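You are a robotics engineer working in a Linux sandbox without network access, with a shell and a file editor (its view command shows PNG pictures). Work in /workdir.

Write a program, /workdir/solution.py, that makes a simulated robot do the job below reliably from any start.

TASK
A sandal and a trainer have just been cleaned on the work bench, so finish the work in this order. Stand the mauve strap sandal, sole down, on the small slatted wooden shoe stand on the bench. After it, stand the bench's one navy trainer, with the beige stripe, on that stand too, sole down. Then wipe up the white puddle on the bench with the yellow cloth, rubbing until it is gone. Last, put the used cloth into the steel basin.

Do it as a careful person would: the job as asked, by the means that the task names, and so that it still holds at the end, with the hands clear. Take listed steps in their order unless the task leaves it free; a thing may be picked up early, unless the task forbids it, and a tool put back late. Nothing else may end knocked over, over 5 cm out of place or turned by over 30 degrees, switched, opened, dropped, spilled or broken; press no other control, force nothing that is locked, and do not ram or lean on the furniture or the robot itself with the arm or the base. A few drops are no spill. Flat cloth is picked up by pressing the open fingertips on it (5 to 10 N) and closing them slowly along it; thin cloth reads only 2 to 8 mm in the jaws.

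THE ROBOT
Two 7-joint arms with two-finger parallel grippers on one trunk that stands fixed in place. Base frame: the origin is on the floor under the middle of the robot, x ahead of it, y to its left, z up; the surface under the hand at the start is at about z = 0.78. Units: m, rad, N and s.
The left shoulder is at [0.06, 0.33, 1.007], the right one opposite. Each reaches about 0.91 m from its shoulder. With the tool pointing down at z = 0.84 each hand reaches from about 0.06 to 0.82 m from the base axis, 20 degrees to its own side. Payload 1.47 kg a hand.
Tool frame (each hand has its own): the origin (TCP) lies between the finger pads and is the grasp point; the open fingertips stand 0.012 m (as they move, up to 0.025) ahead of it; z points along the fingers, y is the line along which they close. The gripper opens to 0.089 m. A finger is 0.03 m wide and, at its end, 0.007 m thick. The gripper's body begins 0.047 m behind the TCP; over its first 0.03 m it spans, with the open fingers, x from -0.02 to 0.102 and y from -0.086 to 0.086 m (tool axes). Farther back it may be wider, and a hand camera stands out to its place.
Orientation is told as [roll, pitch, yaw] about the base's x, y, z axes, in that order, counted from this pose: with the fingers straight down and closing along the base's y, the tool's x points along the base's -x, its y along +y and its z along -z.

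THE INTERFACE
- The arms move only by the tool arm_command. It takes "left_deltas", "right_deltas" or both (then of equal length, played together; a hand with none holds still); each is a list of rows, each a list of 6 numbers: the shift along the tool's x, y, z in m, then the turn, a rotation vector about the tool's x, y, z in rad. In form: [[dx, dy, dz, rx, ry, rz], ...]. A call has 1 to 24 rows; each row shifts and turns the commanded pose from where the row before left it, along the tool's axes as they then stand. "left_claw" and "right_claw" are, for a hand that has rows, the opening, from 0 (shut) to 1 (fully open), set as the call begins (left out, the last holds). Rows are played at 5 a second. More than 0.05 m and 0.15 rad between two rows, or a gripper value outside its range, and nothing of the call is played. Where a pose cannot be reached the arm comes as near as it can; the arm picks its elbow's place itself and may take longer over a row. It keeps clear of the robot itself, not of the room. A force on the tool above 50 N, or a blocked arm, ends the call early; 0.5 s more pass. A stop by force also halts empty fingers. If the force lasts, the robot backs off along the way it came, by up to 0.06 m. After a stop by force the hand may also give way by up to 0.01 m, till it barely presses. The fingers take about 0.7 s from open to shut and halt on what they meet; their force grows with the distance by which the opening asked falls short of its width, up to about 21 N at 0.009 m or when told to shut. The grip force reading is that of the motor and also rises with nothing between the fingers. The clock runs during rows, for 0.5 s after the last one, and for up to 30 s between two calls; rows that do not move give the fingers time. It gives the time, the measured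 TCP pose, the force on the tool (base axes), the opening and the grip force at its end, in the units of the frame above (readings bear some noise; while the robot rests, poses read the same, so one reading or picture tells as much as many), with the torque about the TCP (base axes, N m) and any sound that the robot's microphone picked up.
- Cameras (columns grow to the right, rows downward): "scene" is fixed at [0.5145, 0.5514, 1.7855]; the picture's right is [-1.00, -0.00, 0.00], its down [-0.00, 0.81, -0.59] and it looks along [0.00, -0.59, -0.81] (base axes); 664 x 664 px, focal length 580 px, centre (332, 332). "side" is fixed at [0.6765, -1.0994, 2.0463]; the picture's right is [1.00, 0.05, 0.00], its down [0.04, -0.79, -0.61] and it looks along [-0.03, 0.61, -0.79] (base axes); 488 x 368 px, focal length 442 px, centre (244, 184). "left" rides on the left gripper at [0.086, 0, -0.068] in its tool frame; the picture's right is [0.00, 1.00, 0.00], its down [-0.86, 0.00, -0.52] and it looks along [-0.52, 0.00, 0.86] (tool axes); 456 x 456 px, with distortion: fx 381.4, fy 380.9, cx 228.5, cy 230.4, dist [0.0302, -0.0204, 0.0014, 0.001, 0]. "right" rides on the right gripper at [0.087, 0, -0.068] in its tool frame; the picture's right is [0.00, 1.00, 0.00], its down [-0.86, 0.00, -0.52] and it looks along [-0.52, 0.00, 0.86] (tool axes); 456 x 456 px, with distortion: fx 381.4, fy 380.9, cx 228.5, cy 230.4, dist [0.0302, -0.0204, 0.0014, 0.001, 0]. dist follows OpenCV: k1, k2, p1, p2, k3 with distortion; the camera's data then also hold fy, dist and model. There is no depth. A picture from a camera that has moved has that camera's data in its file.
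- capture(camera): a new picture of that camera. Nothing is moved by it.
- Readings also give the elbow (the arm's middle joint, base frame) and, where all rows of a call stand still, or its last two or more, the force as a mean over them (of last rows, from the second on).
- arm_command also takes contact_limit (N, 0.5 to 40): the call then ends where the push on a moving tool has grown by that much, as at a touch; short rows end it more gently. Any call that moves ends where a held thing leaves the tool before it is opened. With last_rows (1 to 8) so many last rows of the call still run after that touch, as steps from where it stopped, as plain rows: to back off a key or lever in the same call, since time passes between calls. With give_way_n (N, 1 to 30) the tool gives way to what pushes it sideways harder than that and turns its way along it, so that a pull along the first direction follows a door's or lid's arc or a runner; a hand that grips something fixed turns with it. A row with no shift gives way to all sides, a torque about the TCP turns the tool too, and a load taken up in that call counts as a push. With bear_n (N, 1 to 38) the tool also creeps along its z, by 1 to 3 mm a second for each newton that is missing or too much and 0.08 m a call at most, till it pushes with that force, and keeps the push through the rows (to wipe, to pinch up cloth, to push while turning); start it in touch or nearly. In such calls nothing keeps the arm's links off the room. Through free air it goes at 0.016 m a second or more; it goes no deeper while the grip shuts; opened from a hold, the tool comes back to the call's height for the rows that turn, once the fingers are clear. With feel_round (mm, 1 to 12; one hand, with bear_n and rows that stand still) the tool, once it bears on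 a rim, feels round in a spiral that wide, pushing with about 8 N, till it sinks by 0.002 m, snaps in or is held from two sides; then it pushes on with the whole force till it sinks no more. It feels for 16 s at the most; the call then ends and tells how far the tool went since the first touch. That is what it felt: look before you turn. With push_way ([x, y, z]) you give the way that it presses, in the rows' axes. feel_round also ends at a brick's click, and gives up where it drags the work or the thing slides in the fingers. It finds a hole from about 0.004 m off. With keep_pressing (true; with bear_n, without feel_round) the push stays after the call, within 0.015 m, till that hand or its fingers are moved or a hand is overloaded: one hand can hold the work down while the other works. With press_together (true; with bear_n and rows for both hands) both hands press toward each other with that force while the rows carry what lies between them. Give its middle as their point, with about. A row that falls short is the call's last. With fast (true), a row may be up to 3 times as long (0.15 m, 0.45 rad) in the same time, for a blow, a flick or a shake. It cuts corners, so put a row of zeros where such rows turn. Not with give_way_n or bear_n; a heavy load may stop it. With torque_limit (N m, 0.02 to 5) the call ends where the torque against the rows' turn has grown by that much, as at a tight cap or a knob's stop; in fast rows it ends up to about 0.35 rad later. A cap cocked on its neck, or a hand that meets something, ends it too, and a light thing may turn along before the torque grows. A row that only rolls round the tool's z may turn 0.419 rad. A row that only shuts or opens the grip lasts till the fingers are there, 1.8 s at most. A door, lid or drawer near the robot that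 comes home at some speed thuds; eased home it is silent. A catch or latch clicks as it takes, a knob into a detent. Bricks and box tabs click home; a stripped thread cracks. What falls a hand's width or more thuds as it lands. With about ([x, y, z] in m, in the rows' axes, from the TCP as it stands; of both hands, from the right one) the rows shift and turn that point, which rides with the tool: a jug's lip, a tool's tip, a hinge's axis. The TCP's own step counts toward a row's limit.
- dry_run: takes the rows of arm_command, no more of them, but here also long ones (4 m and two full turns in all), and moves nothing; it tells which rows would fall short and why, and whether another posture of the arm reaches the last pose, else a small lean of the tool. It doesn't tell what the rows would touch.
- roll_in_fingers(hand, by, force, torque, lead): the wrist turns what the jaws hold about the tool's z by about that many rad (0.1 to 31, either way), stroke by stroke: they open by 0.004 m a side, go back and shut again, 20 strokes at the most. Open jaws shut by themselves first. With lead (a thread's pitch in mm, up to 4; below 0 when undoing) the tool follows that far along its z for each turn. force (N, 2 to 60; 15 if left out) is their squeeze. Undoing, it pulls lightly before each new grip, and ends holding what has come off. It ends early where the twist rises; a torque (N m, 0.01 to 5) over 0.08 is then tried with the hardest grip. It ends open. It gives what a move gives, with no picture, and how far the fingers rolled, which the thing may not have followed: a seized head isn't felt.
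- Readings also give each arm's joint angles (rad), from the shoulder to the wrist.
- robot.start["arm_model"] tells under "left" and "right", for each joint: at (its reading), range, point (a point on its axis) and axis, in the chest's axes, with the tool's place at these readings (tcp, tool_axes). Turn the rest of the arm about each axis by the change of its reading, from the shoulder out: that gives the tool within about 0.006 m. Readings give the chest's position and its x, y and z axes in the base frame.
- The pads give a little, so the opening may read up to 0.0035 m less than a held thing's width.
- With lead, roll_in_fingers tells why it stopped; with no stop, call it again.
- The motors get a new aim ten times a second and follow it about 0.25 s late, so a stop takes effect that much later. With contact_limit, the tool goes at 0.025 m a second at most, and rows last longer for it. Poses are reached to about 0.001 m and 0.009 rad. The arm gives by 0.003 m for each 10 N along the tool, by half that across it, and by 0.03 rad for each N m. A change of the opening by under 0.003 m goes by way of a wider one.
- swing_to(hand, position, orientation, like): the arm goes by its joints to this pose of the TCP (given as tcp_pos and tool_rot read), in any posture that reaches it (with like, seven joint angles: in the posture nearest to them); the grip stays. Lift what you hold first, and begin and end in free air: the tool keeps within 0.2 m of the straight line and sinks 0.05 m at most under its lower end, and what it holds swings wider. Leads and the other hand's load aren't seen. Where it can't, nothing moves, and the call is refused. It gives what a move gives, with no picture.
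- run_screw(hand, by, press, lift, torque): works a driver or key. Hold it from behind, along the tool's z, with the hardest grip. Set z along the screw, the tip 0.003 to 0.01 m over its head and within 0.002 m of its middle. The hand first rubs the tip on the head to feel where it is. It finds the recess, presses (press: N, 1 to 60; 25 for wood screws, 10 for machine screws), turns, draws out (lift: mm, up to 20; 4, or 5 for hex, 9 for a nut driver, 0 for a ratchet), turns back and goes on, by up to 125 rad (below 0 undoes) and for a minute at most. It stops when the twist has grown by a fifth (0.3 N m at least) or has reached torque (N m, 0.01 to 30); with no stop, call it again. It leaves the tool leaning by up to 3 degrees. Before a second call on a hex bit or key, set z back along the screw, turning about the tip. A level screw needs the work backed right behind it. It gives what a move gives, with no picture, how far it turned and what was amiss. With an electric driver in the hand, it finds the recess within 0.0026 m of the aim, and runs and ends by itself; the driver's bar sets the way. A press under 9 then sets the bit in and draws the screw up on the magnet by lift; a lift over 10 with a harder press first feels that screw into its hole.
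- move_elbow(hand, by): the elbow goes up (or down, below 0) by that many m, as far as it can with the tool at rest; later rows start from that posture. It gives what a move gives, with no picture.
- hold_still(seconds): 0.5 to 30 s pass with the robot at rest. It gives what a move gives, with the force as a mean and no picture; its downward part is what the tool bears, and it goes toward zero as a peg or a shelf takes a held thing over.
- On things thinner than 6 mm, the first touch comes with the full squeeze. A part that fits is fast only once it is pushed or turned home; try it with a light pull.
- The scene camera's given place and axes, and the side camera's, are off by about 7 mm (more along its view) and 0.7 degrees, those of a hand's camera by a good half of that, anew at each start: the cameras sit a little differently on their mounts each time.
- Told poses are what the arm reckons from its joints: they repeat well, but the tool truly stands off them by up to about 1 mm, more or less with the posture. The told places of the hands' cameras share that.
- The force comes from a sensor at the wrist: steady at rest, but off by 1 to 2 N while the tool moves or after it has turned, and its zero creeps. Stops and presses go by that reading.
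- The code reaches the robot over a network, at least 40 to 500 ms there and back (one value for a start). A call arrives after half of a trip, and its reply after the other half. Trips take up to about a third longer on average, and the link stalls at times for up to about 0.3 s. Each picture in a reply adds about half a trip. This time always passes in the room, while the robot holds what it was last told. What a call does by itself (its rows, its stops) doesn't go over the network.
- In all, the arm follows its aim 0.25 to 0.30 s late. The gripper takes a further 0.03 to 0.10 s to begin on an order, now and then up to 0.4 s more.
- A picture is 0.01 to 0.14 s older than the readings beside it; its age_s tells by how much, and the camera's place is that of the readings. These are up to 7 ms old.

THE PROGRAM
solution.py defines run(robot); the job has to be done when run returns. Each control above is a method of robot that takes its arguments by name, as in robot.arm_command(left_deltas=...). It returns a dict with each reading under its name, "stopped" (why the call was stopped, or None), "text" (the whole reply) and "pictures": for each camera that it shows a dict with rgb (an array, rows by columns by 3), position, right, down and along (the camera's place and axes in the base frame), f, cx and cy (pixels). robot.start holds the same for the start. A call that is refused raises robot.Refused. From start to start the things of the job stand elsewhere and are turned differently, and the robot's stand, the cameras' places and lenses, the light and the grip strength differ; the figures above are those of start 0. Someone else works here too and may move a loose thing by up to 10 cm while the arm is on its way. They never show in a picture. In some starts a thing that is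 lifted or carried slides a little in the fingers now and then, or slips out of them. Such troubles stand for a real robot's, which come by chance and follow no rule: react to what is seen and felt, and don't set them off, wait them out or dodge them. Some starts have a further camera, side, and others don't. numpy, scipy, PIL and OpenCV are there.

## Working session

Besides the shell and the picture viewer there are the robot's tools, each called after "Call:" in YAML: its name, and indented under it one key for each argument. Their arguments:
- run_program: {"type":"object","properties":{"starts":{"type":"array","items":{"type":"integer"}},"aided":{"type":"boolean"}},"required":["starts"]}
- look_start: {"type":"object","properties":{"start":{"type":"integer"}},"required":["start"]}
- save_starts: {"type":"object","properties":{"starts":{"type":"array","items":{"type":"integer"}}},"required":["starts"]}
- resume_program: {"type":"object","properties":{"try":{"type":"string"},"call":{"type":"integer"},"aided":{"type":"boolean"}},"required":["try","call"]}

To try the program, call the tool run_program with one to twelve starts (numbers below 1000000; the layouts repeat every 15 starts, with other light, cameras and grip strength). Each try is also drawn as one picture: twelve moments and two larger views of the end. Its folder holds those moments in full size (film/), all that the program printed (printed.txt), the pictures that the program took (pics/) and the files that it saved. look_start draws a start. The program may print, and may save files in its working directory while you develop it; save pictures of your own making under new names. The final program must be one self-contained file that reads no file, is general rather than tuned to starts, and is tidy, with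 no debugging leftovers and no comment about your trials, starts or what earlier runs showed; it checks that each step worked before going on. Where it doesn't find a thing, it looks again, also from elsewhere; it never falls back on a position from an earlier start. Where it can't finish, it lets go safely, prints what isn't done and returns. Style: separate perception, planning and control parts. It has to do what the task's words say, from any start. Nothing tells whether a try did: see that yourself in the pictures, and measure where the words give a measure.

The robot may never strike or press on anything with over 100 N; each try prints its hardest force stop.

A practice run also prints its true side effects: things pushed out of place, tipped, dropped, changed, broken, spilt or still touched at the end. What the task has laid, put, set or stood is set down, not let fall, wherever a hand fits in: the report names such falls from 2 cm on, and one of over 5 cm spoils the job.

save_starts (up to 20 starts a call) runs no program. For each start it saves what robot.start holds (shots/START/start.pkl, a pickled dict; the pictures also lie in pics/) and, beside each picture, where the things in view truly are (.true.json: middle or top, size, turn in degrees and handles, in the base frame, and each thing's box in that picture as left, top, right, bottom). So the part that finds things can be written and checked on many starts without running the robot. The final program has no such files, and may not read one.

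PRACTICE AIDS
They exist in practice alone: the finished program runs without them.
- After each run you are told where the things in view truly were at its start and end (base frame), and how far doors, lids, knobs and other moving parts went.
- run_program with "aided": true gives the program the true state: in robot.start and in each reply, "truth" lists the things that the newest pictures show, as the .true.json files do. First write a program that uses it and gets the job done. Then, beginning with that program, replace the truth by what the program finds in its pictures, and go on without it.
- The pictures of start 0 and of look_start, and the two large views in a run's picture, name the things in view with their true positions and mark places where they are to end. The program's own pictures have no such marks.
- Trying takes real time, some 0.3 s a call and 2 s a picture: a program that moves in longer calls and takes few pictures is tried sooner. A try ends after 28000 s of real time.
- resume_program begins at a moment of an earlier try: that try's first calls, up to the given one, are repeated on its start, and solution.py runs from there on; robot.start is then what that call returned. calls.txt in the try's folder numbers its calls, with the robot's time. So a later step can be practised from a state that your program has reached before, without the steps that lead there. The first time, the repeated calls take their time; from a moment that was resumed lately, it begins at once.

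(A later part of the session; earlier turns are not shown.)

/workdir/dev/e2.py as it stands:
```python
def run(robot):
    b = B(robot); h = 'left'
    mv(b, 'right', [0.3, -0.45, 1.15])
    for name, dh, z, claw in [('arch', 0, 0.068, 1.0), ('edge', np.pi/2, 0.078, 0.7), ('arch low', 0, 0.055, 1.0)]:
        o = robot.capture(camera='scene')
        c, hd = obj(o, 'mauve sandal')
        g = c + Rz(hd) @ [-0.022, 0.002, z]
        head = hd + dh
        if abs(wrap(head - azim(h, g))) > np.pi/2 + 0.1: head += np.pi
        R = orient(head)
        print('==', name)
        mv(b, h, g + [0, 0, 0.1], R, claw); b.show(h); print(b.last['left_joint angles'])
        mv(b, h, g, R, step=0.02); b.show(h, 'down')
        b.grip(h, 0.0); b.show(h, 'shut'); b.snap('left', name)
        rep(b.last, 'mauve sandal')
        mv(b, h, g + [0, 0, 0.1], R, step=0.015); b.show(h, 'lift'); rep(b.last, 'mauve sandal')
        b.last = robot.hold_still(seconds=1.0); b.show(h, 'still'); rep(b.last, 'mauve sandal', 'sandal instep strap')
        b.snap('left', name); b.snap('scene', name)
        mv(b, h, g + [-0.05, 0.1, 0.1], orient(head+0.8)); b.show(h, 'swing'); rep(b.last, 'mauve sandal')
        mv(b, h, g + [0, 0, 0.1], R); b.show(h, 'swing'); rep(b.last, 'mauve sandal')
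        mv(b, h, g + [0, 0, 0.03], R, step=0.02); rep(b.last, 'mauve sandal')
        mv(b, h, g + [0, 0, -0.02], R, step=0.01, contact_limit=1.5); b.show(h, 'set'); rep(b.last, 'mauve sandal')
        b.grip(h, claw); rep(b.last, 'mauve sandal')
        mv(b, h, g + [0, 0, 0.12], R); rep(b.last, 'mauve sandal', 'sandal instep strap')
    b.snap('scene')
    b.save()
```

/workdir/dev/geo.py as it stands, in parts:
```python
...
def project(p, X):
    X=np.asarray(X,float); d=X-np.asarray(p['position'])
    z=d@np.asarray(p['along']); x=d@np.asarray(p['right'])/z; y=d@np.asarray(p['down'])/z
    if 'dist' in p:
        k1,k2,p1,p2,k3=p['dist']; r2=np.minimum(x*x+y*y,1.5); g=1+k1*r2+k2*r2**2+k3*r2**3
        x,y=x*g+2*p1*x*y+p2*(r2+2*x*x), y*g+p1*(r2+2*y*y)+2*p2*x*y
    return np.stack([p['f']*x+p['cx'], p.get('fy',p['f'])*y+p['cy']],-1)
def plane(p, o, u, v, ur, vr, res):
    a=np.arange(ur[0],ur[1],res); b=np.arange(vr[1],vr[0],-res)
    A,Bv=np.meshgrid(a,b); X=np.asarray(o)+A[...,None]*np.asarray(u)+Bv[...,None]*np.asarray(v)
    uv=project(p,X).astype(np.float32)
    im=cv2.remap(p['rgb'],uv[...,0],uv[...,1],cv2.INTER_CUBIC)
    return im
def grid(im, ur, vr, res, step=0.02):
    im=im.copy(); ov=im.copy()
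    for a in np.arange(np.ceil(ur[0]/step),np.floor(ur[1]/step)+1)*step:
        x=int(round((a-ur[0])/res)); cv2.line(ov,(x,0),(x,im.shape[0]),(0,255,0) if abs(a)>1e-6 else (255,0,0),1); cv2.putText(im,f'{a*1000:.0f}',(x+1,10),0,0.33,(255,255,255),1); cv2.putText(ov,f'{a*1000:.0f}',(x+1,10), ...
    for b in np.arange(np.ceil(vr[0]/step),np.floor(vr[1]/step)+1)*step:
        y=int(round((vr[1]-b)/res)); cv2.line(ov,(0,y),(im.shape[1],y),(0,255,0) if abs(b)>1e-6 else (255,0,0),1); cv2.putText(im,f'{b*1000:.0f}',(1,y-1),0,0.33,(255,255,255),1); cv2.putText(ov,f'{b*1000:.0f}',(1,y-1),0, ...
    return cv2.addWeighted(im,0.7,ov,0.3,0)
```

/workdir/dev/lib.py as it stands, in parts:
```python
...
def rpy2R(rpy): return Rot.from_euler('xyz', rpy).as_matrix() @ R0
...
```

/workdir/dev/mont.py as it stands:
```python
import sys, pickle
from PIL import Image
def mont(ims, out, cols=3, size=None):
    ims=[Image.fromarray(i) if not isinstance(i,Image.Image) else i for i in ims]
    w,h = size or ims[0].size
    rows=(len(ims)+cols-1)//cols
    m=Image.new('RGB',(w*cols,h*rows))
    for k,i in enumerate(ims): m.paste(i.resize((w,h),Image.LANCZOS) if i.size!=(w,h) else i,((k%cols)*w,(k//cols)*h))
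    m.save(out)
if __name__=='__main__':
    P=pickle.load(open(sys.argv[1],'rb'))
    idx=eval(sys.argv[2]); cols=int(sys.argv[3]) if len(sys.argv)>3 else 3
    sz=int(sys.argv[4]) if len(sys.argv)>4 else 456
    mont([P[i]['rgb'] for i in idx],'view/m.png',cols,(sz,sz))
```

```bash
cd /workdir; d=$(ls -d runs/* | tail -1); cut -c1-170 $d/printed.txt | grep -v STOPPED; python3 dev/mont.py $d/pics.pkl "[0,2,4,6,8,9,10,11,12,13,14,15]" 4 380
```

```text
== straddle
down t 22.4 p [0.3595, 0.1602, 0.848] rot [0.005, 0.0, -3.141] F [0.0, 0.2, 0.0] T [-0.02, 0.01, -0.01] w 0.0887 gf 0.1 stop None
shut t 24.0 p [0.3596, 0.1599, 0.8488] rot [0.005, 0.0, 3.14] F [-1.0, 0.4, 2.4] T [-0.06, 0.03, 0.04] w 0.0809 gf 20.9 stop None
     navy trainer [0.4, 0.161, 0.836] -90.0 tilt 0 [0.78, 0.893] 
     navy trainer [0.385, 0.162, 0.844] -90.0 tilt 6 [0.774, 0.914] 
lift t 26.6 p [0.3445, 0.1594, 0.8988] rot [-0.003, 0.002, 3.14] F [-0.7, -0.1, -1.2] T [-0.02, -0.07, -0.03] w 0.0809 gf 20.1 stop None
     navy trainer [0.382, 0.161, 0.868] -90.0 tilt 19 [0.771, 0.964] 
still t 31.6 p [0.3441, 0.1604, 0.8979] rot [-0.006, 0.007, -3.134] F [-0.1, -0.1, -2.1] T [-0.01, -0.05, -0.03] w 0.0803 gf 20.5 stop None
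     navy trainer [0.382, 0.162, 0.867] -90.0 tilt 19 [0.771, 0.963] 
     navy trainer [0.394, 0.161, 0.841] -90.0 tilt 4 [0.775, 0.906] 
set t 34.2 p [0.3538, 0.1602, 0.8494] rot [0.007, -0.003, 3.14] F [-0.4, 1.1, 0.8] T [-0.06, 0.06, -0.03] w 0.0803 gf 20.3 stop stopped in row 2 (left hand): the force on
     navy trainer [0.394, 0.162, 0.836] -90.0 tilt 0 [0.78, 0.893] 
     navy trainer [0.394, 0.162, 0.836] -90.0 tilt 0 [0.78, 0.893] 
     navy trainer [0.394, 0.162, 0.836] -90.0 tilt 0 [0.78, 0.893] 
== straddle fwd
down t 41.8 p [0.3789, 0.162, 0.8408] rot [-0.002, 0.0, 3.14] F [-0.2, -0.1, 0.0] T [0.0, -0.02, 0.0] w 0.0887 gf 0.0 stop None
shut t 43.4 p [0.379, 0.1614, 0.8415] rot [0.0, 0.0, 3.14] F [-1.0, -0.1, 3.0] T [0.07, 0.01, -0.01] w 0.0784 gf 20.8 stop None
     navy trainer [0.394, 0.164, 0.836] -90.0 tilt 0 [0.78, 0.893] 
     navy trainer [0.379, 0.165, 0.85] -90.0 tilt 0 [0.793, 0.906] 
lift t 45.9 p [0.3649, 0.1619, 0.8906] rot [0.002, 0.002, -3.135] F [0.1, 0.1, -2.8] T [-0.01, 0.02, 0.0] w 0.0784 gf 20.7 stop None
     navy trainer [0.38, 0.164, 0.886] -90.0 tilt 0 [0.829, 0.942] 
still t 50.9 p [0.3637, 0.1624, 0.8913] rot [-0.005, -0.003, -3.142] F [-0.1, 0.1, -2.6] T [-0.01, -0.02, -0.01] w 0.0784 gf 20.8 stop None
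     navy trainer [0.379, 0.165, 0.886] -90.0 tilt 0 [0.829, 0.943] 
     navy trainer [0.389, 0.164, 0.846] -90.0 tilt 0 [0.79, 0.903] 
set t 53.5 p [0.3741, 0.162, 0.8415] rot [0.002, 0.0, -3.14] F [0.0, -0.3, -2.4] T [0.06, 0.02, 0.0] w 0.0784 gf 20.7 stop stopped in row 3 (left hand): the force on the 
     navy trainer [0.389, 0.164, 0.836] -90.0 tilt 0 [0.78, 0.893] 
     navy trainer [0.389, 0.164, 0.836] -90.0 tilt 0 [0.78, 0.893] 
     navy trainer [0.389, 0.164, 0.836] -90.0 tilt 0 [0.78, 0.893] 
== wall
down t 61.4 p [0.3291, 0.1952, 0.8485] rot [0.003, 0.0, 3.136] F [-0.1, 0.1, 0.0] T [-0.02, -0.01, 0.0] w 0.045 gf 0.2 stop None
shut t 62.6 p [0.329, 0.1949, 0.8488] rot [0.002, 0.002, -3.142] F [0.1, 0.0, 1.1] T [0.04, -0.05, -0.08] w 0.0192 gf 21.1 stop None
     navy trainer [0.394, 0.174, 0.842] -82.0 tilt 9 [0.779, 0.904] 
     navy trainer [0.379, 0.175, 0.851] -79.0 tilt 12 [0.774, 0.928] 
lift t 65.1 p [0.3142, 0.1952, 0.9002] rot [0.003, 0.004, -3.14] F [-0.1, 0.3, -2.7] T [0.03, 0.13, 0.0] w 0.0183 gf 20.4 stop None
     navy trainer [0.379, 0.175, 0.89] -80.0 tilt 12 [0.814, 0.965] 
still t 70.0 p [0.3146, 0.1953, 0.898] rot [-0.004, 0.003, -3.135] F [-0.2, 0.0, -2.4] T [0.05, 0.11, 0.0] w 0.0183 gf 21.0 stop None
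     navy trainer [0.38, 0.175, 0.887] -79.0 tilt 12 [0.811, 0.963] 
     navy trainer [0.389, 0.175, 0.848] -79.0 tilt 12 [0.773, 0.923] 
set t 72.4 p [0.3244, 0.1951, 0.8579] rot [0.0, -0.002, 3.138] F [-0.7, -0.3, -1.4] T [0.07, 0.02, -0.02] w 0.0183 gf 21.5 stop stopped in row 2 (left hand): the force on
     navy trainer [0.39, 0.175, 0.848] -79.0 tilt 11 [0.774, 0.922] 
     navy trainer [0.386, 0.172, 0.836] -88.0 tilt 0 [0.78, 0.893] 
     navy trainer [0.386, 0.172, 0.836] -88.0 tilt 0 [0.78, 0.893] 
== tongue
down t 82.0 p [0.3661, 0.1712, 0.8818] rot [0.002, 0.0, -1.536] F [0.0, 0.1, 0.6] T [0.03, -0.03, -0.01] w 0.0809 gf 0.4 stop stopped in row 4 (left hand): the force on t
shut t 83.5 p [0.3692, 0.1701, 0.8871] rot [0.018, 0.0, -1.534] F [0.3, 0.5, 10.8] T [0.11, -0.29, 0.0] w 0.0632 gf 20.3 stop None
     navy trainer [0.383, 0.172, 0.836] -89.0 tilt 0 [0.78, 0.893] 
     navy trainer [0.363, 0.172, 0.84] -91.0 tilt 4 [0.776, 0.905] 
lift t 87.1 p [0.3505, 0.1721, 0.9286] rot [-0.014, 0.0, -1.541] F [-1.2, -0.1, -0.6] T [0.03, -0.1, 0.01] w 0.0316 gf 20.7 stop None
     navy trainer [0.368, 0.172, 0.863] -90.0 tilt 16 [0.771, 0.954] 
still t 92.1 p [0.3513, 0.1721, 0.9319] rot [0.005, 0.0, -1.538] F [-0.3, 0.3, -1.0] T [0.08, -0.15, 0.04] w 0.0301 gf 20.6 stop None
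     navy trainer [0.369, 0.172, 0.865] -90.0 tilt 17 [0.771, 0.958] 
     navy trainer [0.382, 0.172, 0.836] -87.0 tilt 0 [0.78, 0.893] 
set t 94.7 p [0.3568, 0.1708, 0.906] rot [-0.005, -0.002, -1.531] F [-2.2, 0.5, 1.9] T [0.01, 0.03, 0.02] w 0.0 gf 15.4 stop stopped in row 1 (left hand): the force on th
     navy trainer [0.382, 0.172, 0.836] -87.0 tilt 0 [0.78, 0.893] 
     navy trainer [0.382, 0.172, 0.836] -87.0 tilt 0 [0.78, 0.893] 
     navy trainer [0.382, 0.172, 0.836] -87.0 tilt 0 [0.78, 0.893] 
down t 112.9 p [0.4256, -0.1745, 0.7962] rot [-0.002, 0.002, 3.137] F [0.2, 0.4, 1.1] T [-0.08, -0.02, 0.0] w 0.0887 gf 0.3 stop stopped in row 10 (right hand): the force
shut t 116.2 p [0.4311, -0.1728, 0.8079] rot [-0.004, 0.025, 3.136] F [0.4, -0.6, 21.8] T [-0.02, -0.02, -0.02] w 0.0071 gf 18.3 stop None
     yellow cloth [0.43, -0.17, 0.793] None tilt None 0.829 0.15
lift t 118.0 p [0.4218, -0.1762, 0.9087] rot [0.002, -0.023, -3.136] F [-0.4, 0.3, -0.9] T [-0.03, -0.07, 0.01] w 0.0047 gf 13.9 stop None
     yellow cloth [0.42, -0.174, 0.866] None tilt None 0.928 0.13
{'name': 'yellow cloth', 'centre': [0.42, -0.174, 0.866], 'corners': [[0.517, -0.164, 0.889], [0.368, -0.086, 0.786], [0.36, -0.217, 0.781], [0.514, -0.212, 0.883]], 'top
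touch t 125.3 p [0.4241, -0.0151, 0.8102] rot [0.004, 0.002, 3.142] F [0.5, 0.1, 1.1] T [-0.03, 0.0, 0.0] w 0.0047 gf 14.0 stop stopped in row 12 (right hand): the force 
wiped t 130.0 p [0.4275, -0.0143, 0.8081] rot [-0.002, 0.009, 3.134] F [2.8, -0.3, 7.2] T [-0.01, -0.04, 0.0] w 0.0047 gf 14.2 stop None
_contact_force: [2.8, -0.3, 7.2]
right_wrist_torque: [-0.01, -0.04, 0.0]
right_gripper_width: 0.0047
right_gripper_force: 14.2
right_joint angles: [0.312, 0.309, 0.405, 2.18, -0.199, 0.677, 0.86]
right_elbow: [0.1819, -0.2688, 1.2709]
right joints allow a turn about the tool's z of: [2.443, -4.538]

{'name': 'yellow cloth', 'centre': [0.375, -0.163, 0.873], 'corners': [[0.49, -0.208, 0.845], [0.38, -0.092, 0.781], [0.286, -0.148, 0.803], [0.476, -0.217, 0.847]], 'top
touch t 139.7 p [0.4256, -0.0158, 0.8102] rot [-0.006, 0.0, 3.136] F [0.6, -0.1, 1.7] T [0.0, 0.01, 0.0] w 0.0047 gf 13.7 stop stopped in row 13 (right hand): the force o
wiped t 144.3 p [0.4292, -0.0151, 0.8078] rot [-0.009, 0.007, 3.135] F [2.7, 0.1, 7.1] T [0.0, 0.0, 0.0] w 0.0047 gf 13.5 stop None
35]
right_contact_force: [2.7, 0.1, 7.1]
right_wrist_torque: [0.0, 0.0, 0.0]
right_gripper_width: 0.0047
right_gripper_force: 13.5
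right_joint angles: [0.305, 0.309, 0.405, 2.182, -0.19, 0.67, 0.85]
right_elbow: [0.183, -0.27, 1.2712]
right joints allow a turn about the tool's z of: [2.443, -4.538]

{'name': 'yellow cloth', 'centre': [0.374, -0.163, 0.871], 'corners': [[0.449, -0.134, 0.906], [0.301, -0.128, 0.808], [0.285, -0.139, 0.8], [0.472, -0.207, 0.831]], 'top
touch t 154.7 p [0.4259, -0.015, 0.8098] rot [0.0, 0.005, -3.138] F [0.4, 0.1, 2.0] T [-0.03, 0.04, 0.0] w 0.0047 gf 13.4 stop stopped in row 13 (right hand): the force o
```

View /workdir/view/m.png

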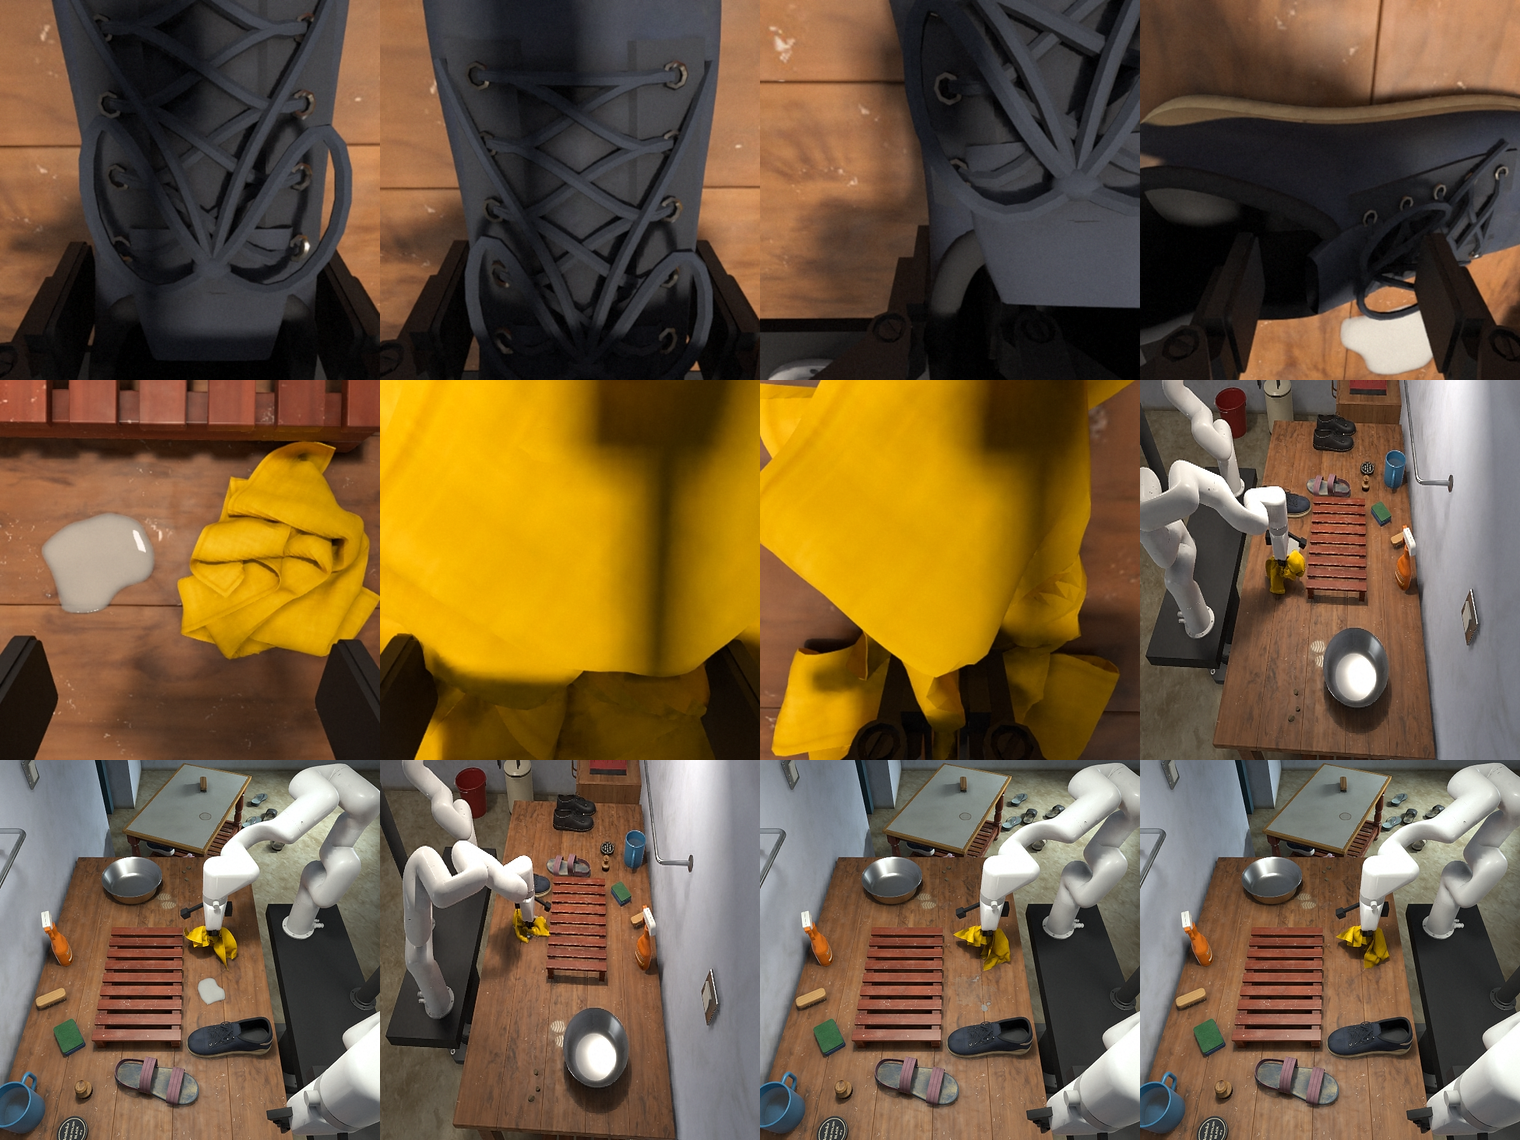

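```bash
cd /workdir; cat > dev/a2.py <<'EOF'
import pickle,sys; sys.path.insert(0,'dev')
from geo import *; from mont import mont
P=pickle.load(open('runs/004_start0/pics.pkl','rb'))
o=np.array([0.425,-0.015,0.78]); ex=np.array([1,0,0.]); ey=np.array([0,1,0.])
ur=(-0.14,0.14); res=0.0007
mont([plane(P[i],o,ex,ey,ur,ur,res) for i in (12,14,15)],'view/m.png',3)
EOF
python3 dev/a2.py
```

```text
(no output)
```

View /workdir/view/m.png

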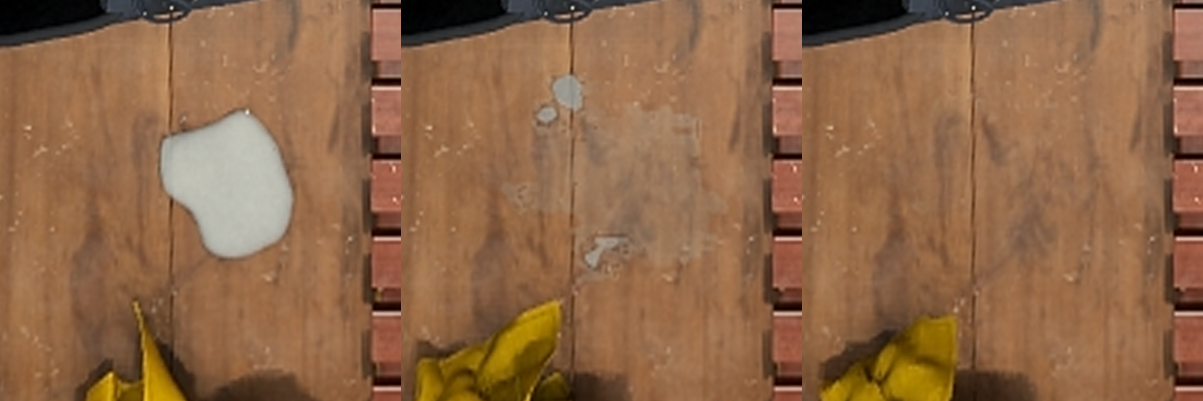

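```bash
cd /workdir; cat > dev/a3.py <<'EOF'
import pickle,sys; sys.path.insert(0,'dev')
from geo import *; from mont import mont
ex=np.array([1,0,0.]); ey=np.array([0,1,0.]); ez=np.array([0,0,1.])
ims=[]
for s,h in [(12,'right'),(11,'right'),(4,'left')]:
    S=pickle.load(open(f'shots/{s}/start.pkl','rb'))
    ur=(-0.13,0.13); vr=(-0.04,0.22); res=0.00057
    ims.append(grid(plane(S['pictures']['scene'],S[h+'_tcp_pos'],-ex,ez,ur,vr,res),ur,vr,res)[:456,:456])
for s,h in [(1,'left'),(2,'right'),(5,'left')]:
    S=pickle.load(open(f'shots/{s}/start.pkl','rb')); p=S['pictures'][h]
    ims.append(p['rgb'])
for s in range(8):
    S=pickle.load(open(f'shots/{s}/start.pkl','rb'))
    for h in ('left','right'):
        p=S['pictures'][h]; print(s,h,p['f'],p.get('fy'),p['cx'],p['cy'],p.get('dist'),p['rgb'].shape,np.round(np.array(p['position'])-S[h+'_tcp_pos'],4),p['along'])
mont(ims,'view/m.png',3)
EOF
python3 dev/a3.py
```

```text
0 left 381.4 380.9 228.5 230.4 [ 0.0302 -0.0204  0.0014  0.001   0.    ] (456, 456, 3) [-0.087   0.0001  0.0662] [ 5.181e-01  4.000e-04 -8.554e-01]
0 right 381.4 380.9 228.5 230.4 [ 0.0302 -0.0204  0.0014  0.001   0.    ] (456, 456, 3) [-0.0871  0.0007  0.0667] [ 5.182e-01  8.000e-04 -8.552e-01]
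1 left 381.4 380.9 228.5 230.4 [ 0.0302 -0.0204  0.0014  0.001   0.    ] (456, 456, 3) [-0.0868 -0.0002  0.0665] [ 5.178e-01 -3.000e-04 -8.556e-01]
1 right 381.4 380.9 228.5 230.4 [ 0.0302 -0.0204  0.0014  0.001   0.    ] (456, 456, 3) [-0.0879  0.0003  0.0669] [ 5.164e-01 -8.000e-04 -8.564e-01]
2 left 381.4 380.9 228.5 230.4 [ 0.0302 -0.0204  0.0014  0.001   0.    ] (456, 456, 3) [-0.0862  0.0005  0.0664] [ 0.517 -0.001 -0.856]
2 right 381.4 380.9 228.5 230.4 [ 0.0302 -0.0204  0.0014  0.001   0.    ] (456, 456, 3) [-0.0862 -0.0003  0.0666] [ 0.5165 -0.0015 -0.8563]
3 left 381.4 380.9 228.5 230.4 [ 0.0302 -0.0204  0.0014  0.001   0.    ] (456, 456, 3) [-0.0871 -0.0003  0.0663] [ 0.5167  0.0017 -0.8561]
3 right 381.4 380.9 228.5 230.4 [ 0.0302 -0.0204  0.0014  0.001   0.    ] (456, 456, 3) [-0.0875  0.0007  0.0664] [ 5.187e-01  8.000e-04 -8.550e-01]
4 left 381.4 380.9 228.5 230.4 [ 0.0302 -0.0204  0.0014  0.001   0.    ] (456, 456, 3) [-0.0861 -0.0004  0.0664] [ 5.154e-01 -8.000e-04 -8.569e-01]
4 right 381.4 380.9 228.5 230.4 [ 0.0302 -0.0204  0.0014  0.001   0.    ] (456, 456, 3) [-0.0873 -0.0002  0.0668] [ 0.5153 -0.002  -0.857 ]
5 left 381.4 380.9 228.5 230.4 [ 0.0302 -0.0204  0.0014  0.001   0.    ] (456, 456, 3) [-0.0866  0.0006  0.0664] [ 0.5166  0.0009 -0.8562]
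5 right 381.4 380.9 228.5 230.4 [ 0.0302 -0.0204  0.0014  0.001   0.    ] (456, 456, 3) [-0.086  -0.0001  0.0671] [ 5.169e-01  1.000e-04 -8.561e-01]
6 left 381.4 380.9 228.5 230.4 [ 0.0302 -0.0204  0.0014  0.001   0.    ] (456, 456, 3) [-0.086  -0.0003  0.0658] [ 5.184e-01 -6.000e-04 -8.551e-01]
6 right 381.4 380.9 228.5 230.4 [ 0.0302 -0.0204  0.0014  0.001   0.    ] (456, 456, 3) [-0.0871 -0.0002  0.0669] [ 0.5167 -0.0019 -0.8562]
7 left 381.4 380.9 228.5 230.4 [ 0.0302 -0.0204  0.0014  0.001   0.    ] (456, 456, 3) [-0.0864  0.0006  0.0667] [ 5.178e-01 -3.000e-04 -8.555e-01]
7 right 381.4 380.9 228.5 230.4 [ 0.0302 -0.0204  0.0014  0.001   0.    ] (456, 456, 3) [-0.0857 -0.0005  0.0669] [ 5.172e-01 -5.000e-04 -8.558e-01]
```

View /workdir/view/m.png

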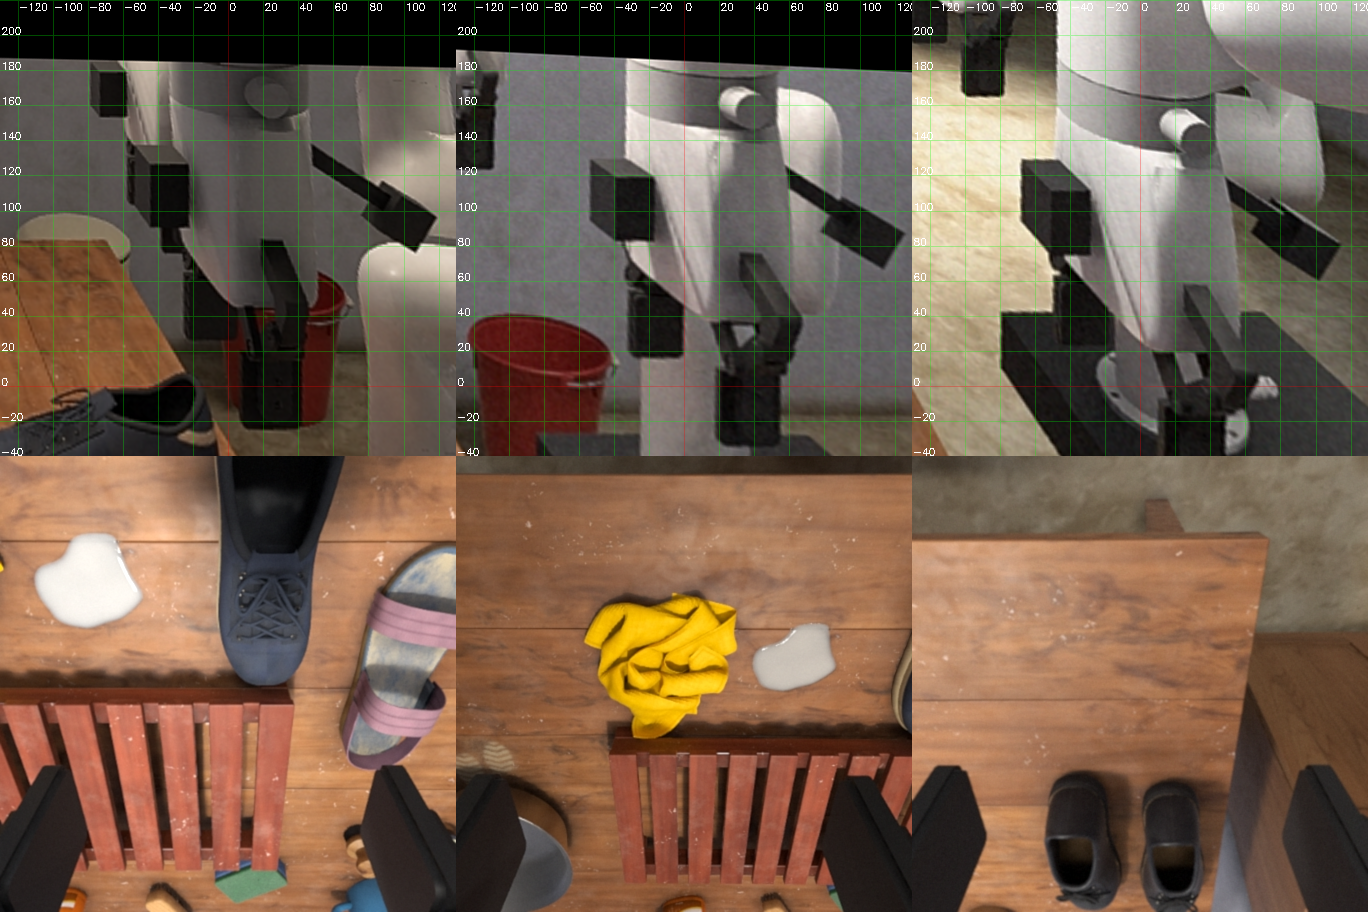

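```bash
cd /workdir; cat >> dev/geo.py <<'EOF'
from scipy.spatial.transform import Rotation as Rot
from scipy.optimize import least_squares
def rays(p, uv):
    K=np.array([[p['f'],0,p['cx']],[0,p.get('fy',p['f']),p['cy']],[0,0,1.]])
    n=cv2.undistortPoints(np.asarray(uv,float).reshape(-1,1,2),K,np.asarray(p.get('dist',np.zeros(5)),float)).reshape(-1,2)
    return np.c_[n,np.ones(len(n))]
def axes(p): return np.stack([p['right'],p['down'],p['along']],1)
def corrected(p,x):
    q=dict(p); A=axes(p); q['position']=p['position']+A@x[:3]; A=A@Rot.from_rotvec(x[3:]).as_matrix()
    q['right'],q['down'],q['along']=A.T; return q
def back(p,uv,z):
    d=rays(p,uv)@axes(p).T; return p['position']+d*((z-p['position'][2])/d[:,2])[:,None]
def handeye(P):
    sift=cv2.SIFT_create(contrastThreshold=0.01); F=[]
    for p in P:
        c=back(p,[[228,200]],0.78)[0]; r=(-0.25,0.25); res=0.0008
        im=plane(p,c,[1,0,0],[0,1,0],r,r,res); k,d=sift.detectAndCompute(cv2.cvtColor(im,cv2.COLOR_RGB2GRAY),None)
        X=np.array([[c[0]+r[0]+a.pt[0]*res,c[1]+r[1]-a.pt[1]*res,0.78] for a in k]); F.append((X,d,project(p,X)))
    M=[]
    for i in range(len(P)):
        for j in range(i):
            m=cv2.BFMatcher().knnMatch(F[i][1],F[j][1],k=2); m=np.array([(a.queryIdx,a.trainIdx) for a,b in m if a.distance<0.7*b.distance and np.linalg.norm(F[i][0][a.queryIdx]-F[j][0][a.trainIdx])<0.02])
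            if len(m)>5: M.append((i,j,F[i][2][m[:,0]],F[j][2][m[:,1]]))
    def f(x):
        Q=[corrected(p,x) for p in P]
        return np.concatenate([(back(Q[i],a,0.78)-back(Q[j],b,0.78))[:,:2].ravel() for i,j,a,b in M])*1000
    s=least_squares(f,np.zeros(6),loss='cauchy',f_scale=0.7,x_scale=0.01)
    return s.x,len(s.fun)//2,np.median(np.abs(s.fun))
EOF
cat > dev/a4.py <<'EOF'
import pickle,sys; sys.path.insert(0,'dev')
from geo import *; from mont import mont
P=pickle.load(open('runs/002_start0/pics.pkl','rb'))[:-1]
x,n,e=handeye(P); print(np.round(x[:3]*1000,2),np.round(np.degrees(x[3:]),2),n,e)
Q=[corrected(p,x) for p in P]; pickle.dump(Q,open('dev/cal0.pkl','wb'))
mx=np.max([p['rgb'] for p in P],0)
t=np.array(P[1]['state']['left_tcp_pos']); from lib import rpy2R; R=rpy2R(P[1]['state']['left_tool_rot'])
im=cv2.resize(mx,None,fx=2.5,fy=2.5,interpolation=cv2.INTER_CUBIC)
for q,c in ((P[1],(255,0,0)),(Q[1],(0,255,0))):
    for sy in (-1,1):
        for pt in [(0.015,0.0445,0.012),(-0.015,0.0445,0.012),(0.015,0.0515,0.012),(0.015,0.0445,-0.01),(-0.015,0.0445,-0.01)]:
            u=project(q,t+R@(np.array(pt)*[1,sy,1])); cv2.circle(im,tuple(((u+0.5)*2.5).astype(int)),3,c,-1)
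cv2.imwrite('view/m.png',im[650:,:,::-1])
EOF
python3 dev/a4.py
```

```text
[ -2.62   2.58 -10.41] [ 0.35 -0.25  0.1 ] 4540 0.5509803955821013
```

View /workdir/view/m.png

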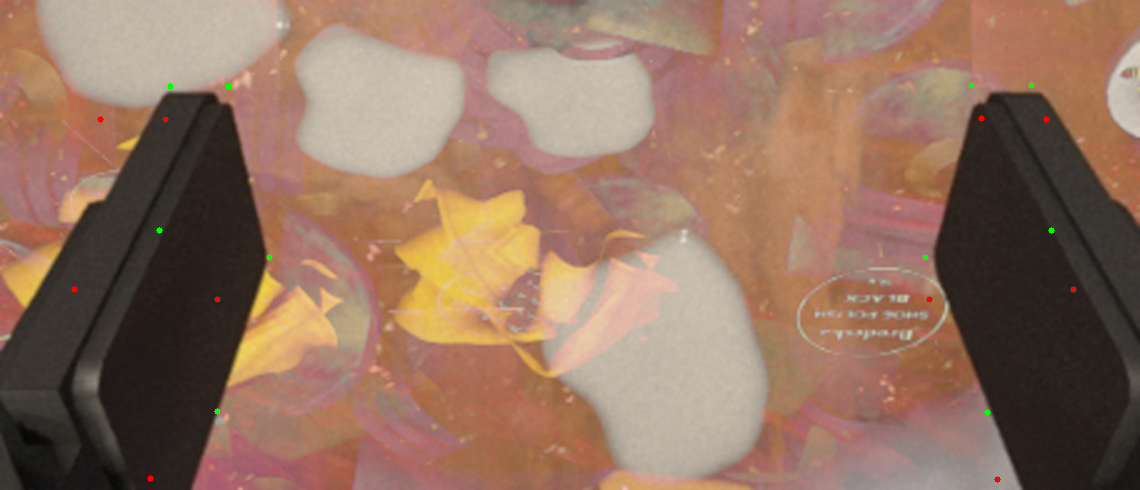

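```bash
cd /workdir; cat > dev/a5.py <<'EOF'
import pickle,sys; sys.path.insert(0,'dev')
from geo import *; from mont import mont
P=pickle.load(open('dev/cal0.pkl','rb'))
o=np.array([0.595,0.291,0.78]); a=np.radians(168); ex=np.array([np.cos(a),np.sin(a),0.]); ey=np.array([-np.sin(a),np.cos(a),0.]); ez=np.array([0,0,1.])
g=lambda im:(255*(im/255.)**0.7).astype(np.uint8)
ur=(-0.15,0.15); res=0.0005; ims=[]
for i,oo,v,vr in [(8,o+0.016*ez,ey,(-0.07,0.07)),(8,o+0.026*ez,ey,(-0.07,0.07)),(0,o+0.016*ez,ey,(-0.07,0.07)),(0,o+0.026*ez,ey,(-0.07,0.07)),(7,o+0.04*ey,ez,(-0.02,0.12)),(7,o,ez,(-0.02,0.12))]:
    ims.append(grid(g(plane(P[i],oo,ex,v,ur,vr,res)),ur,vr,res))
mont(ims,'view/m.png',2)
EOF
python3 dev/a5.py
```

```text
(no output)
```

View /workdir/view/m.png

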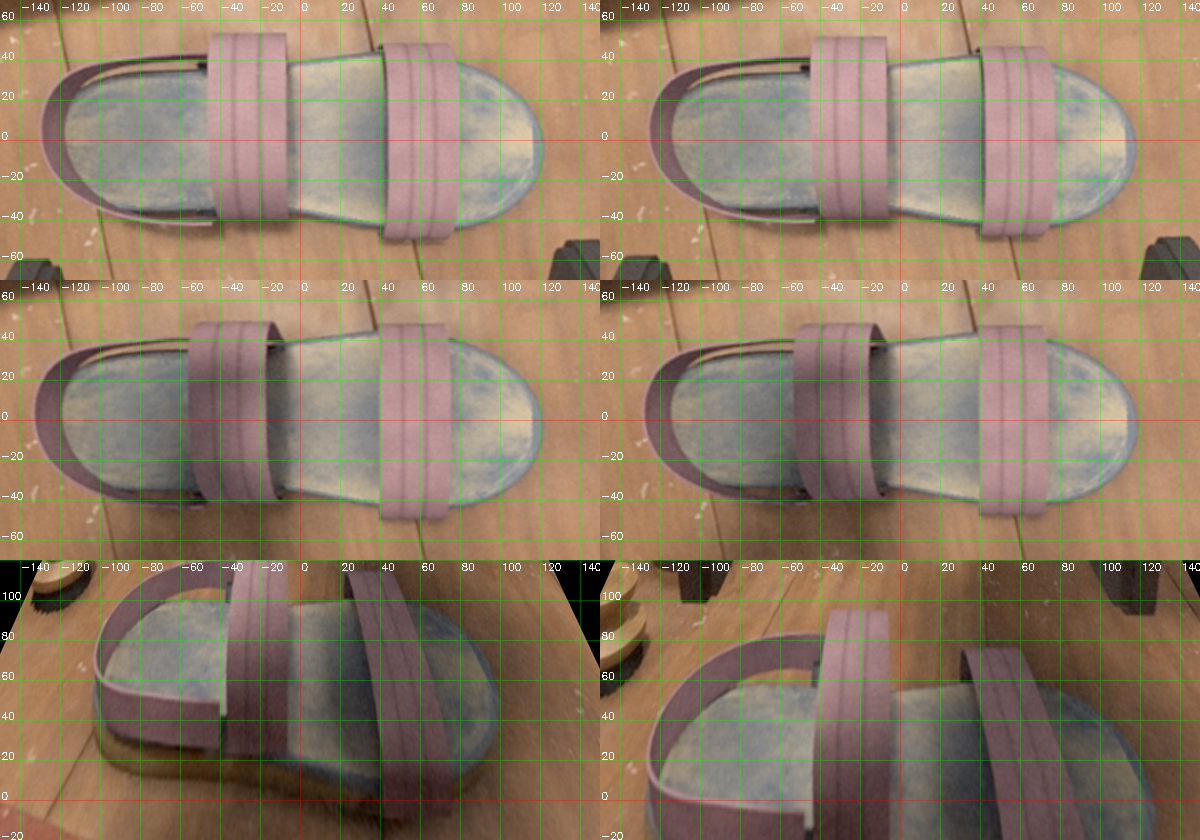

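```bash
cd /workdir; cat > dev/a6.py <<'EOF'
import pickle,sys,json,glob; sys.path.insert(0,'dev')
from geo import *
def truth(s):
    seen={}
    for f in sorted(glob.glob(f'shots/{s}/pics/*.true.json')):
        for t in json.load(open(f))['things']: seen[t['name']]=t
    return seen
def feat(rgb):
    L=np.log(rgb.astype(float)+8); return np.stack([L[...,0]-L[...,1],L[...,2]-L[...,1],L.mean(-1)],-1)
def patch(p,c,r=0.012):
    g=np.linspace(-r,r,7); X=np.array([[c[0]+a,c[1]+b,c[2]] for a in g for b in g]); uv=np.round(project(p,X)).astype(int)
    h,w=p['rgb'].shape[:2]
    if uv.min()<0 or uv[:,0].max()>=w or uv[:,1].max()>=h: return None
    return p['rgb'][uv[:,1],uv[:,0]]
rows={}
for s in range(20):
    S=pickle.load(open(f'shots/{s}/start.pkl','rb')); T=truth(s); st=T['slatted shoe stand']; st=np.array(st.get('top',st.get('centre'))); st[2]=0.78
    for c,p in S['pictures'].items():
        hsv=cv2.cvtColor(p['rgb'],cv2.COLOR_RGB2HSV); m=(hsv[...,0]>7)&(hsv[...,0]<19)&(hsv[...,1]>70)&(hsv[...,2]>50)
        ref=np.median(feat(p['rgb'][m]),0); rows.setdefault('ref',[]).append(ref)
        sa=T['mauve sandal']; a=np.radians(sa['yaw']+90); d=np.array([np.cos(a),np.sin(a),0]); sc=np.array(sa['centre']); sc[2]=0.78
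        for n,pt,r in [('stand',st+[0,0,0.066],0.05),('navy',st+[-0.18,0.185,0.05],0.012),('black',st+[0.03,0.61,0.04],0.012),('puddle',st+[-0.222,0.01,0],0.012),('cloth',st+[-0.232,-0.15,0.03],0.03),('basin',np.array(T['steel basin']['centre'])+[0,0,0.039],0.07),('strap',sc+d*0.055+[0,0,0.045],0.01),('bed',sc+d*0.098+[0,0,0.016],0.008),('bench',st+[-0.35,-0.02,0],0.03),('bench2',st+[0.17,0.0,0],0.02)]:
            q=patch(p,pt,r)
            if q is not None: rows.setdefault(n,[]).append(np.median(feat(q),0)-ref)
for n,v in rows.items():
    v=np.array(v); print(f'{n:8s}',len(v),*[np.round(np.percentile(v[:,k],[3,15,50,85,97]),2) for k in range(3)])
P=pickle.load(open('runs/002_start0/pics.pkl','rb'))
for p in P[:-1:2]:
    hsv=cv2.cvtColor(p['rgb'],cv2.COLOR_RGB2HSV); m=(hsv[...,0]>7)&(hsv[...,0]<19)&(hsv[...,1]>70)&(hsv[...,2]>50)
    print(np.round(np.median(feat(p['rgb'][m]),0),2), np.round(p['rgb'].mean((0,1))))
EOF
python3 dev/a6.py
```

```text
ref      80 [0.26 0.29 0.33 0.37 0.39] [-0.36 -0.34 -0.3  -0.25 -0.22] [4.47 4.55 4.66 4.82 4.95]
stand    72 [-0.16  0.14  0.2   0.24  0.28] [0.   0.03 0.07 0.11 0.23] [-1.13 -0.42 -0.04  0.05  0.13]
navy     56 [-0.41 -0.4  -0.39 -0.36 -0.35] [0.39 0.41 0.44 0.46 0.46] [-0.37 -0.33 -0.28 -0.21 -0.15]
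puddle   72 [-0.33 -0.32 -0.31 -0.29 -0.28] [0.23 0.24 0.26 0.28 0.29] [0.54 0.58 0.64 0.71 0.75]
cloth    60 [-0.22 -0.13 -0.09 -0.07 -0.06] [-2.56 -2.39 -2.05 -1.26 -0.77] [-0.33 -0.27 -0.17  0.15  0.29]
basin    45 [-0.35 -0.34 -0.33 -0.31 -0.29] [0.24 0.27 0.3  0.32 0.34] [-0.08  0.01  0.16  0.56  0.89]
strap    49 [-0.21 -0.08 -0.06 -0.04 -0.02] [0.29 0.32 0.35 0.38 0.38] [0.13 0.19 0.27 0.35 0.4 ]
bed      51 [-0.32 -0.31 -0.28 -0.22 -0.02] [0.11 0.18 0.21 0.28 0.35] [0.13 0.23 0.33 0.39 0.42]
bench    57 [-0.13 -0.06  0.01  0.03  0.05] [-0.09 -0.07 -0.04  0.05  0.13] [-0.12  0.04  0.15  0.24  0.27]
bench2   76 [-0.23 -0.    0.04  0.24  0.26] [-0.1  -0.06  0.    0.09  0.26] [-1.06 -0.13  0.06  0.22  0.27]
black    24 [-0.32 -0.31 -0.3  -0.27 -0.21] [0.23 0.26 0.27 0.28 0.3 ] [-0.97 -0.67 -0.55 -0.46 -0.2 ]
[ 0.36 -0.34  4.67] [112.  80.  61.]
[ 0.36 -0.35  4.71] [118.  83.  62.]
[ 0.36 -0.35  4.73] [121.  85.  63.]
[ 0.4  -0.39  4.5 ] [105.  72.  53.]
[ 0.36 -0.35  4.73] [123.  87.  67.]
[ 0.36 -0.33  4.43] [91. 64. 49.]
[ 0.36 -0.35  4.64] [107.  75.  56.]
[ 0.36 -0.34  4.73] [111.  77.  55.]
[ 0.35 -0.32  4.43] [91. 69. 55.]
```

```bash
cd /workdir; mkdir -p src; cat > src/00_head.py <<'EOF'
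"""Stand the sandal and the trainer on the shoe stand, wipe up the puddle, put the cloth in the basin.

The parts, in order: geometry, models of the things, perception, planning, control, the job.
Units are m, rad, N and s, in the robot's base frame unless said otherwise.
"""
from dataclasses import dataclass, field, replace
from itertools import product

import cv2
import numpy as np
from scipy.spatial.transform import Rotation

BENCH_Z = 0.78
HANDS = ("left", "right")
SHOULDER = {"left": np.array([0.06, 0.33, 1.007]), "right": np.array([0.06, -0.33, 1.007])}
WORK_AREA = ((0.15, 1.1), (-0.9, 0.9))
UP = np.array([0.0, 0.0, 1.0])


class GiveUp(Exception):
    """A step cannot be finished."""


# ======================================================================== geometry

def wrap(angle):
    return (angle + np.pi) % (2 * np.pi) - np.pi


def turn(vector):
    return Rotation.from_rotvec(vector).as_matrix()


def level(heading):
    return np.array([np.cos(heading), np.sin(heading), 0.0])


def bearing(vector):
    return float(np.arctan2(vector[1], vector[0]))


@dataclass(frozen=True)
class Pose:
    """A frame: its origin p, and its axes as the columns of R."""
    p: np.ndarray
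    R: np.ndarray

    def __matmul__(self, other):
        return Pose(self.p + self.R @ other.p, self.R @ other.R)

    def inverse(self):
        return Pose(-self.R.T @ self.p, self.R.T)

    def out(self, points):
        return np.asarray(points) @ self.R.T + self.p

    def into(self, points):
        return (np.asarray(points) - self.p) @ self.R

    def shifted(self, shift):
        return Pose(self.p + shift, self.R)

    def at_height(self, z):
        return Pose(np.array([self.p[0], self.p[1], z]), self.R)

    @property
    def heading(self):
        return bearing(self.R[:, 0])


def upright(position, heading=0.0):
    return Pose(np.array(position, float), turn(heading * UP))


def tool_axes(heading, lean=0.0, toward=None):
    """Tool x along `heading`, the fingers leaning from straight down toward the heading `toward`."""
    swing = lean * level((heading if toward is None else toward) - np.pi / 2)
    return turn(swing) @ turn(heading * UP) @ np.diag([1.0, -1.0, -1.0])


def swing_and_heading(axes):
    """Split tool axes into the lean from straight down (a rotation vector) and the heading."""
    normal = np.cross(-UP, axes[:, 2])
    size = np.linalg.norm(normal)
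    swing = normal * np.arctan2(size, -axes[2, 2]) / max(size, 1e-9)
    return swing, bearing(turn(-swing) @ axes[:, 0])


def box(x, y, z):
    return np.array(list(product(x, y, z)), float)


def ring(radius, z, count=28):
    angles = np.linspace(0, 2 * np.pi, count, endpoint=False)
    return np.c_[radius * np.cos(angles), radius * np.sin(angles), np.full(count, z)]

EOF
cat > dev/a7.py <<'EOF'
import pickle,sys; sys.path.insert(0,'dev')
from geo import *; from mont import mont
def tm(rgb):
    L=np.log(cv2.GaussianBlur(rgb.astype(np.float32),(0,0),0.8)+8); f=np.stack([L[...,0]-L[...,1],L[...,2]-L[...,1],L.mean(-1)],-1)
    hsv=cv2.cvtColor(rgb,cv2.COLOR_RGB2HSV); m=(hsv[...,0]>7)&(hsv[...,0]<19)&(hsv[...,1]>70)&(hsv[...,2]>50)
    f=f-np.median(f[m],0); u,v,l=np.moveaxis(f,-1,0)
    return -1.72*u+1.56*v, 0.67*u+0.74*v, l, v
def lab(rgb):
    t,m,l,v=tm(rgb); o=np.zeros(rgb.shape,np.uint8)+np.uint8([110,80,40])
    o[t>0.45]=(150,150,150); o[(t>0.45)&(l<-0.1)]=(60,60,60); o[(t>0.45)&(l>0.4)]=(255,255,255); o[(t>1.17)]=(0,0,255)
    o[(m>0.09)&(t<0.3)]=(255,0,0); o[(m>0.12)&(t>0.3)&(t<1.05)]=(255,0,255); o[v<-0.6]=(255,255,0)
    return o
ims=[]
for s,c in [(0,'scene'),(5,'scene'),(7,'scene'),(12,'scene'),(1,'left'),(3,'left'),(9,'left'),(13,'left')]:
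    ims.append(lab(pickle.load(open(f'shots/{s}/start.pkl','rb'))['pictures'][c]['rgb']))
P=pickle.load(open('dev/cal0.pkl','rb'))
ims+=[lab(P[i]['rgb']) for i in (0,7,9,14)]
mont(ims,'view/m.png',4,(380,380))
EOF
python3 dev/a7.py
```

```text
(no output)
```

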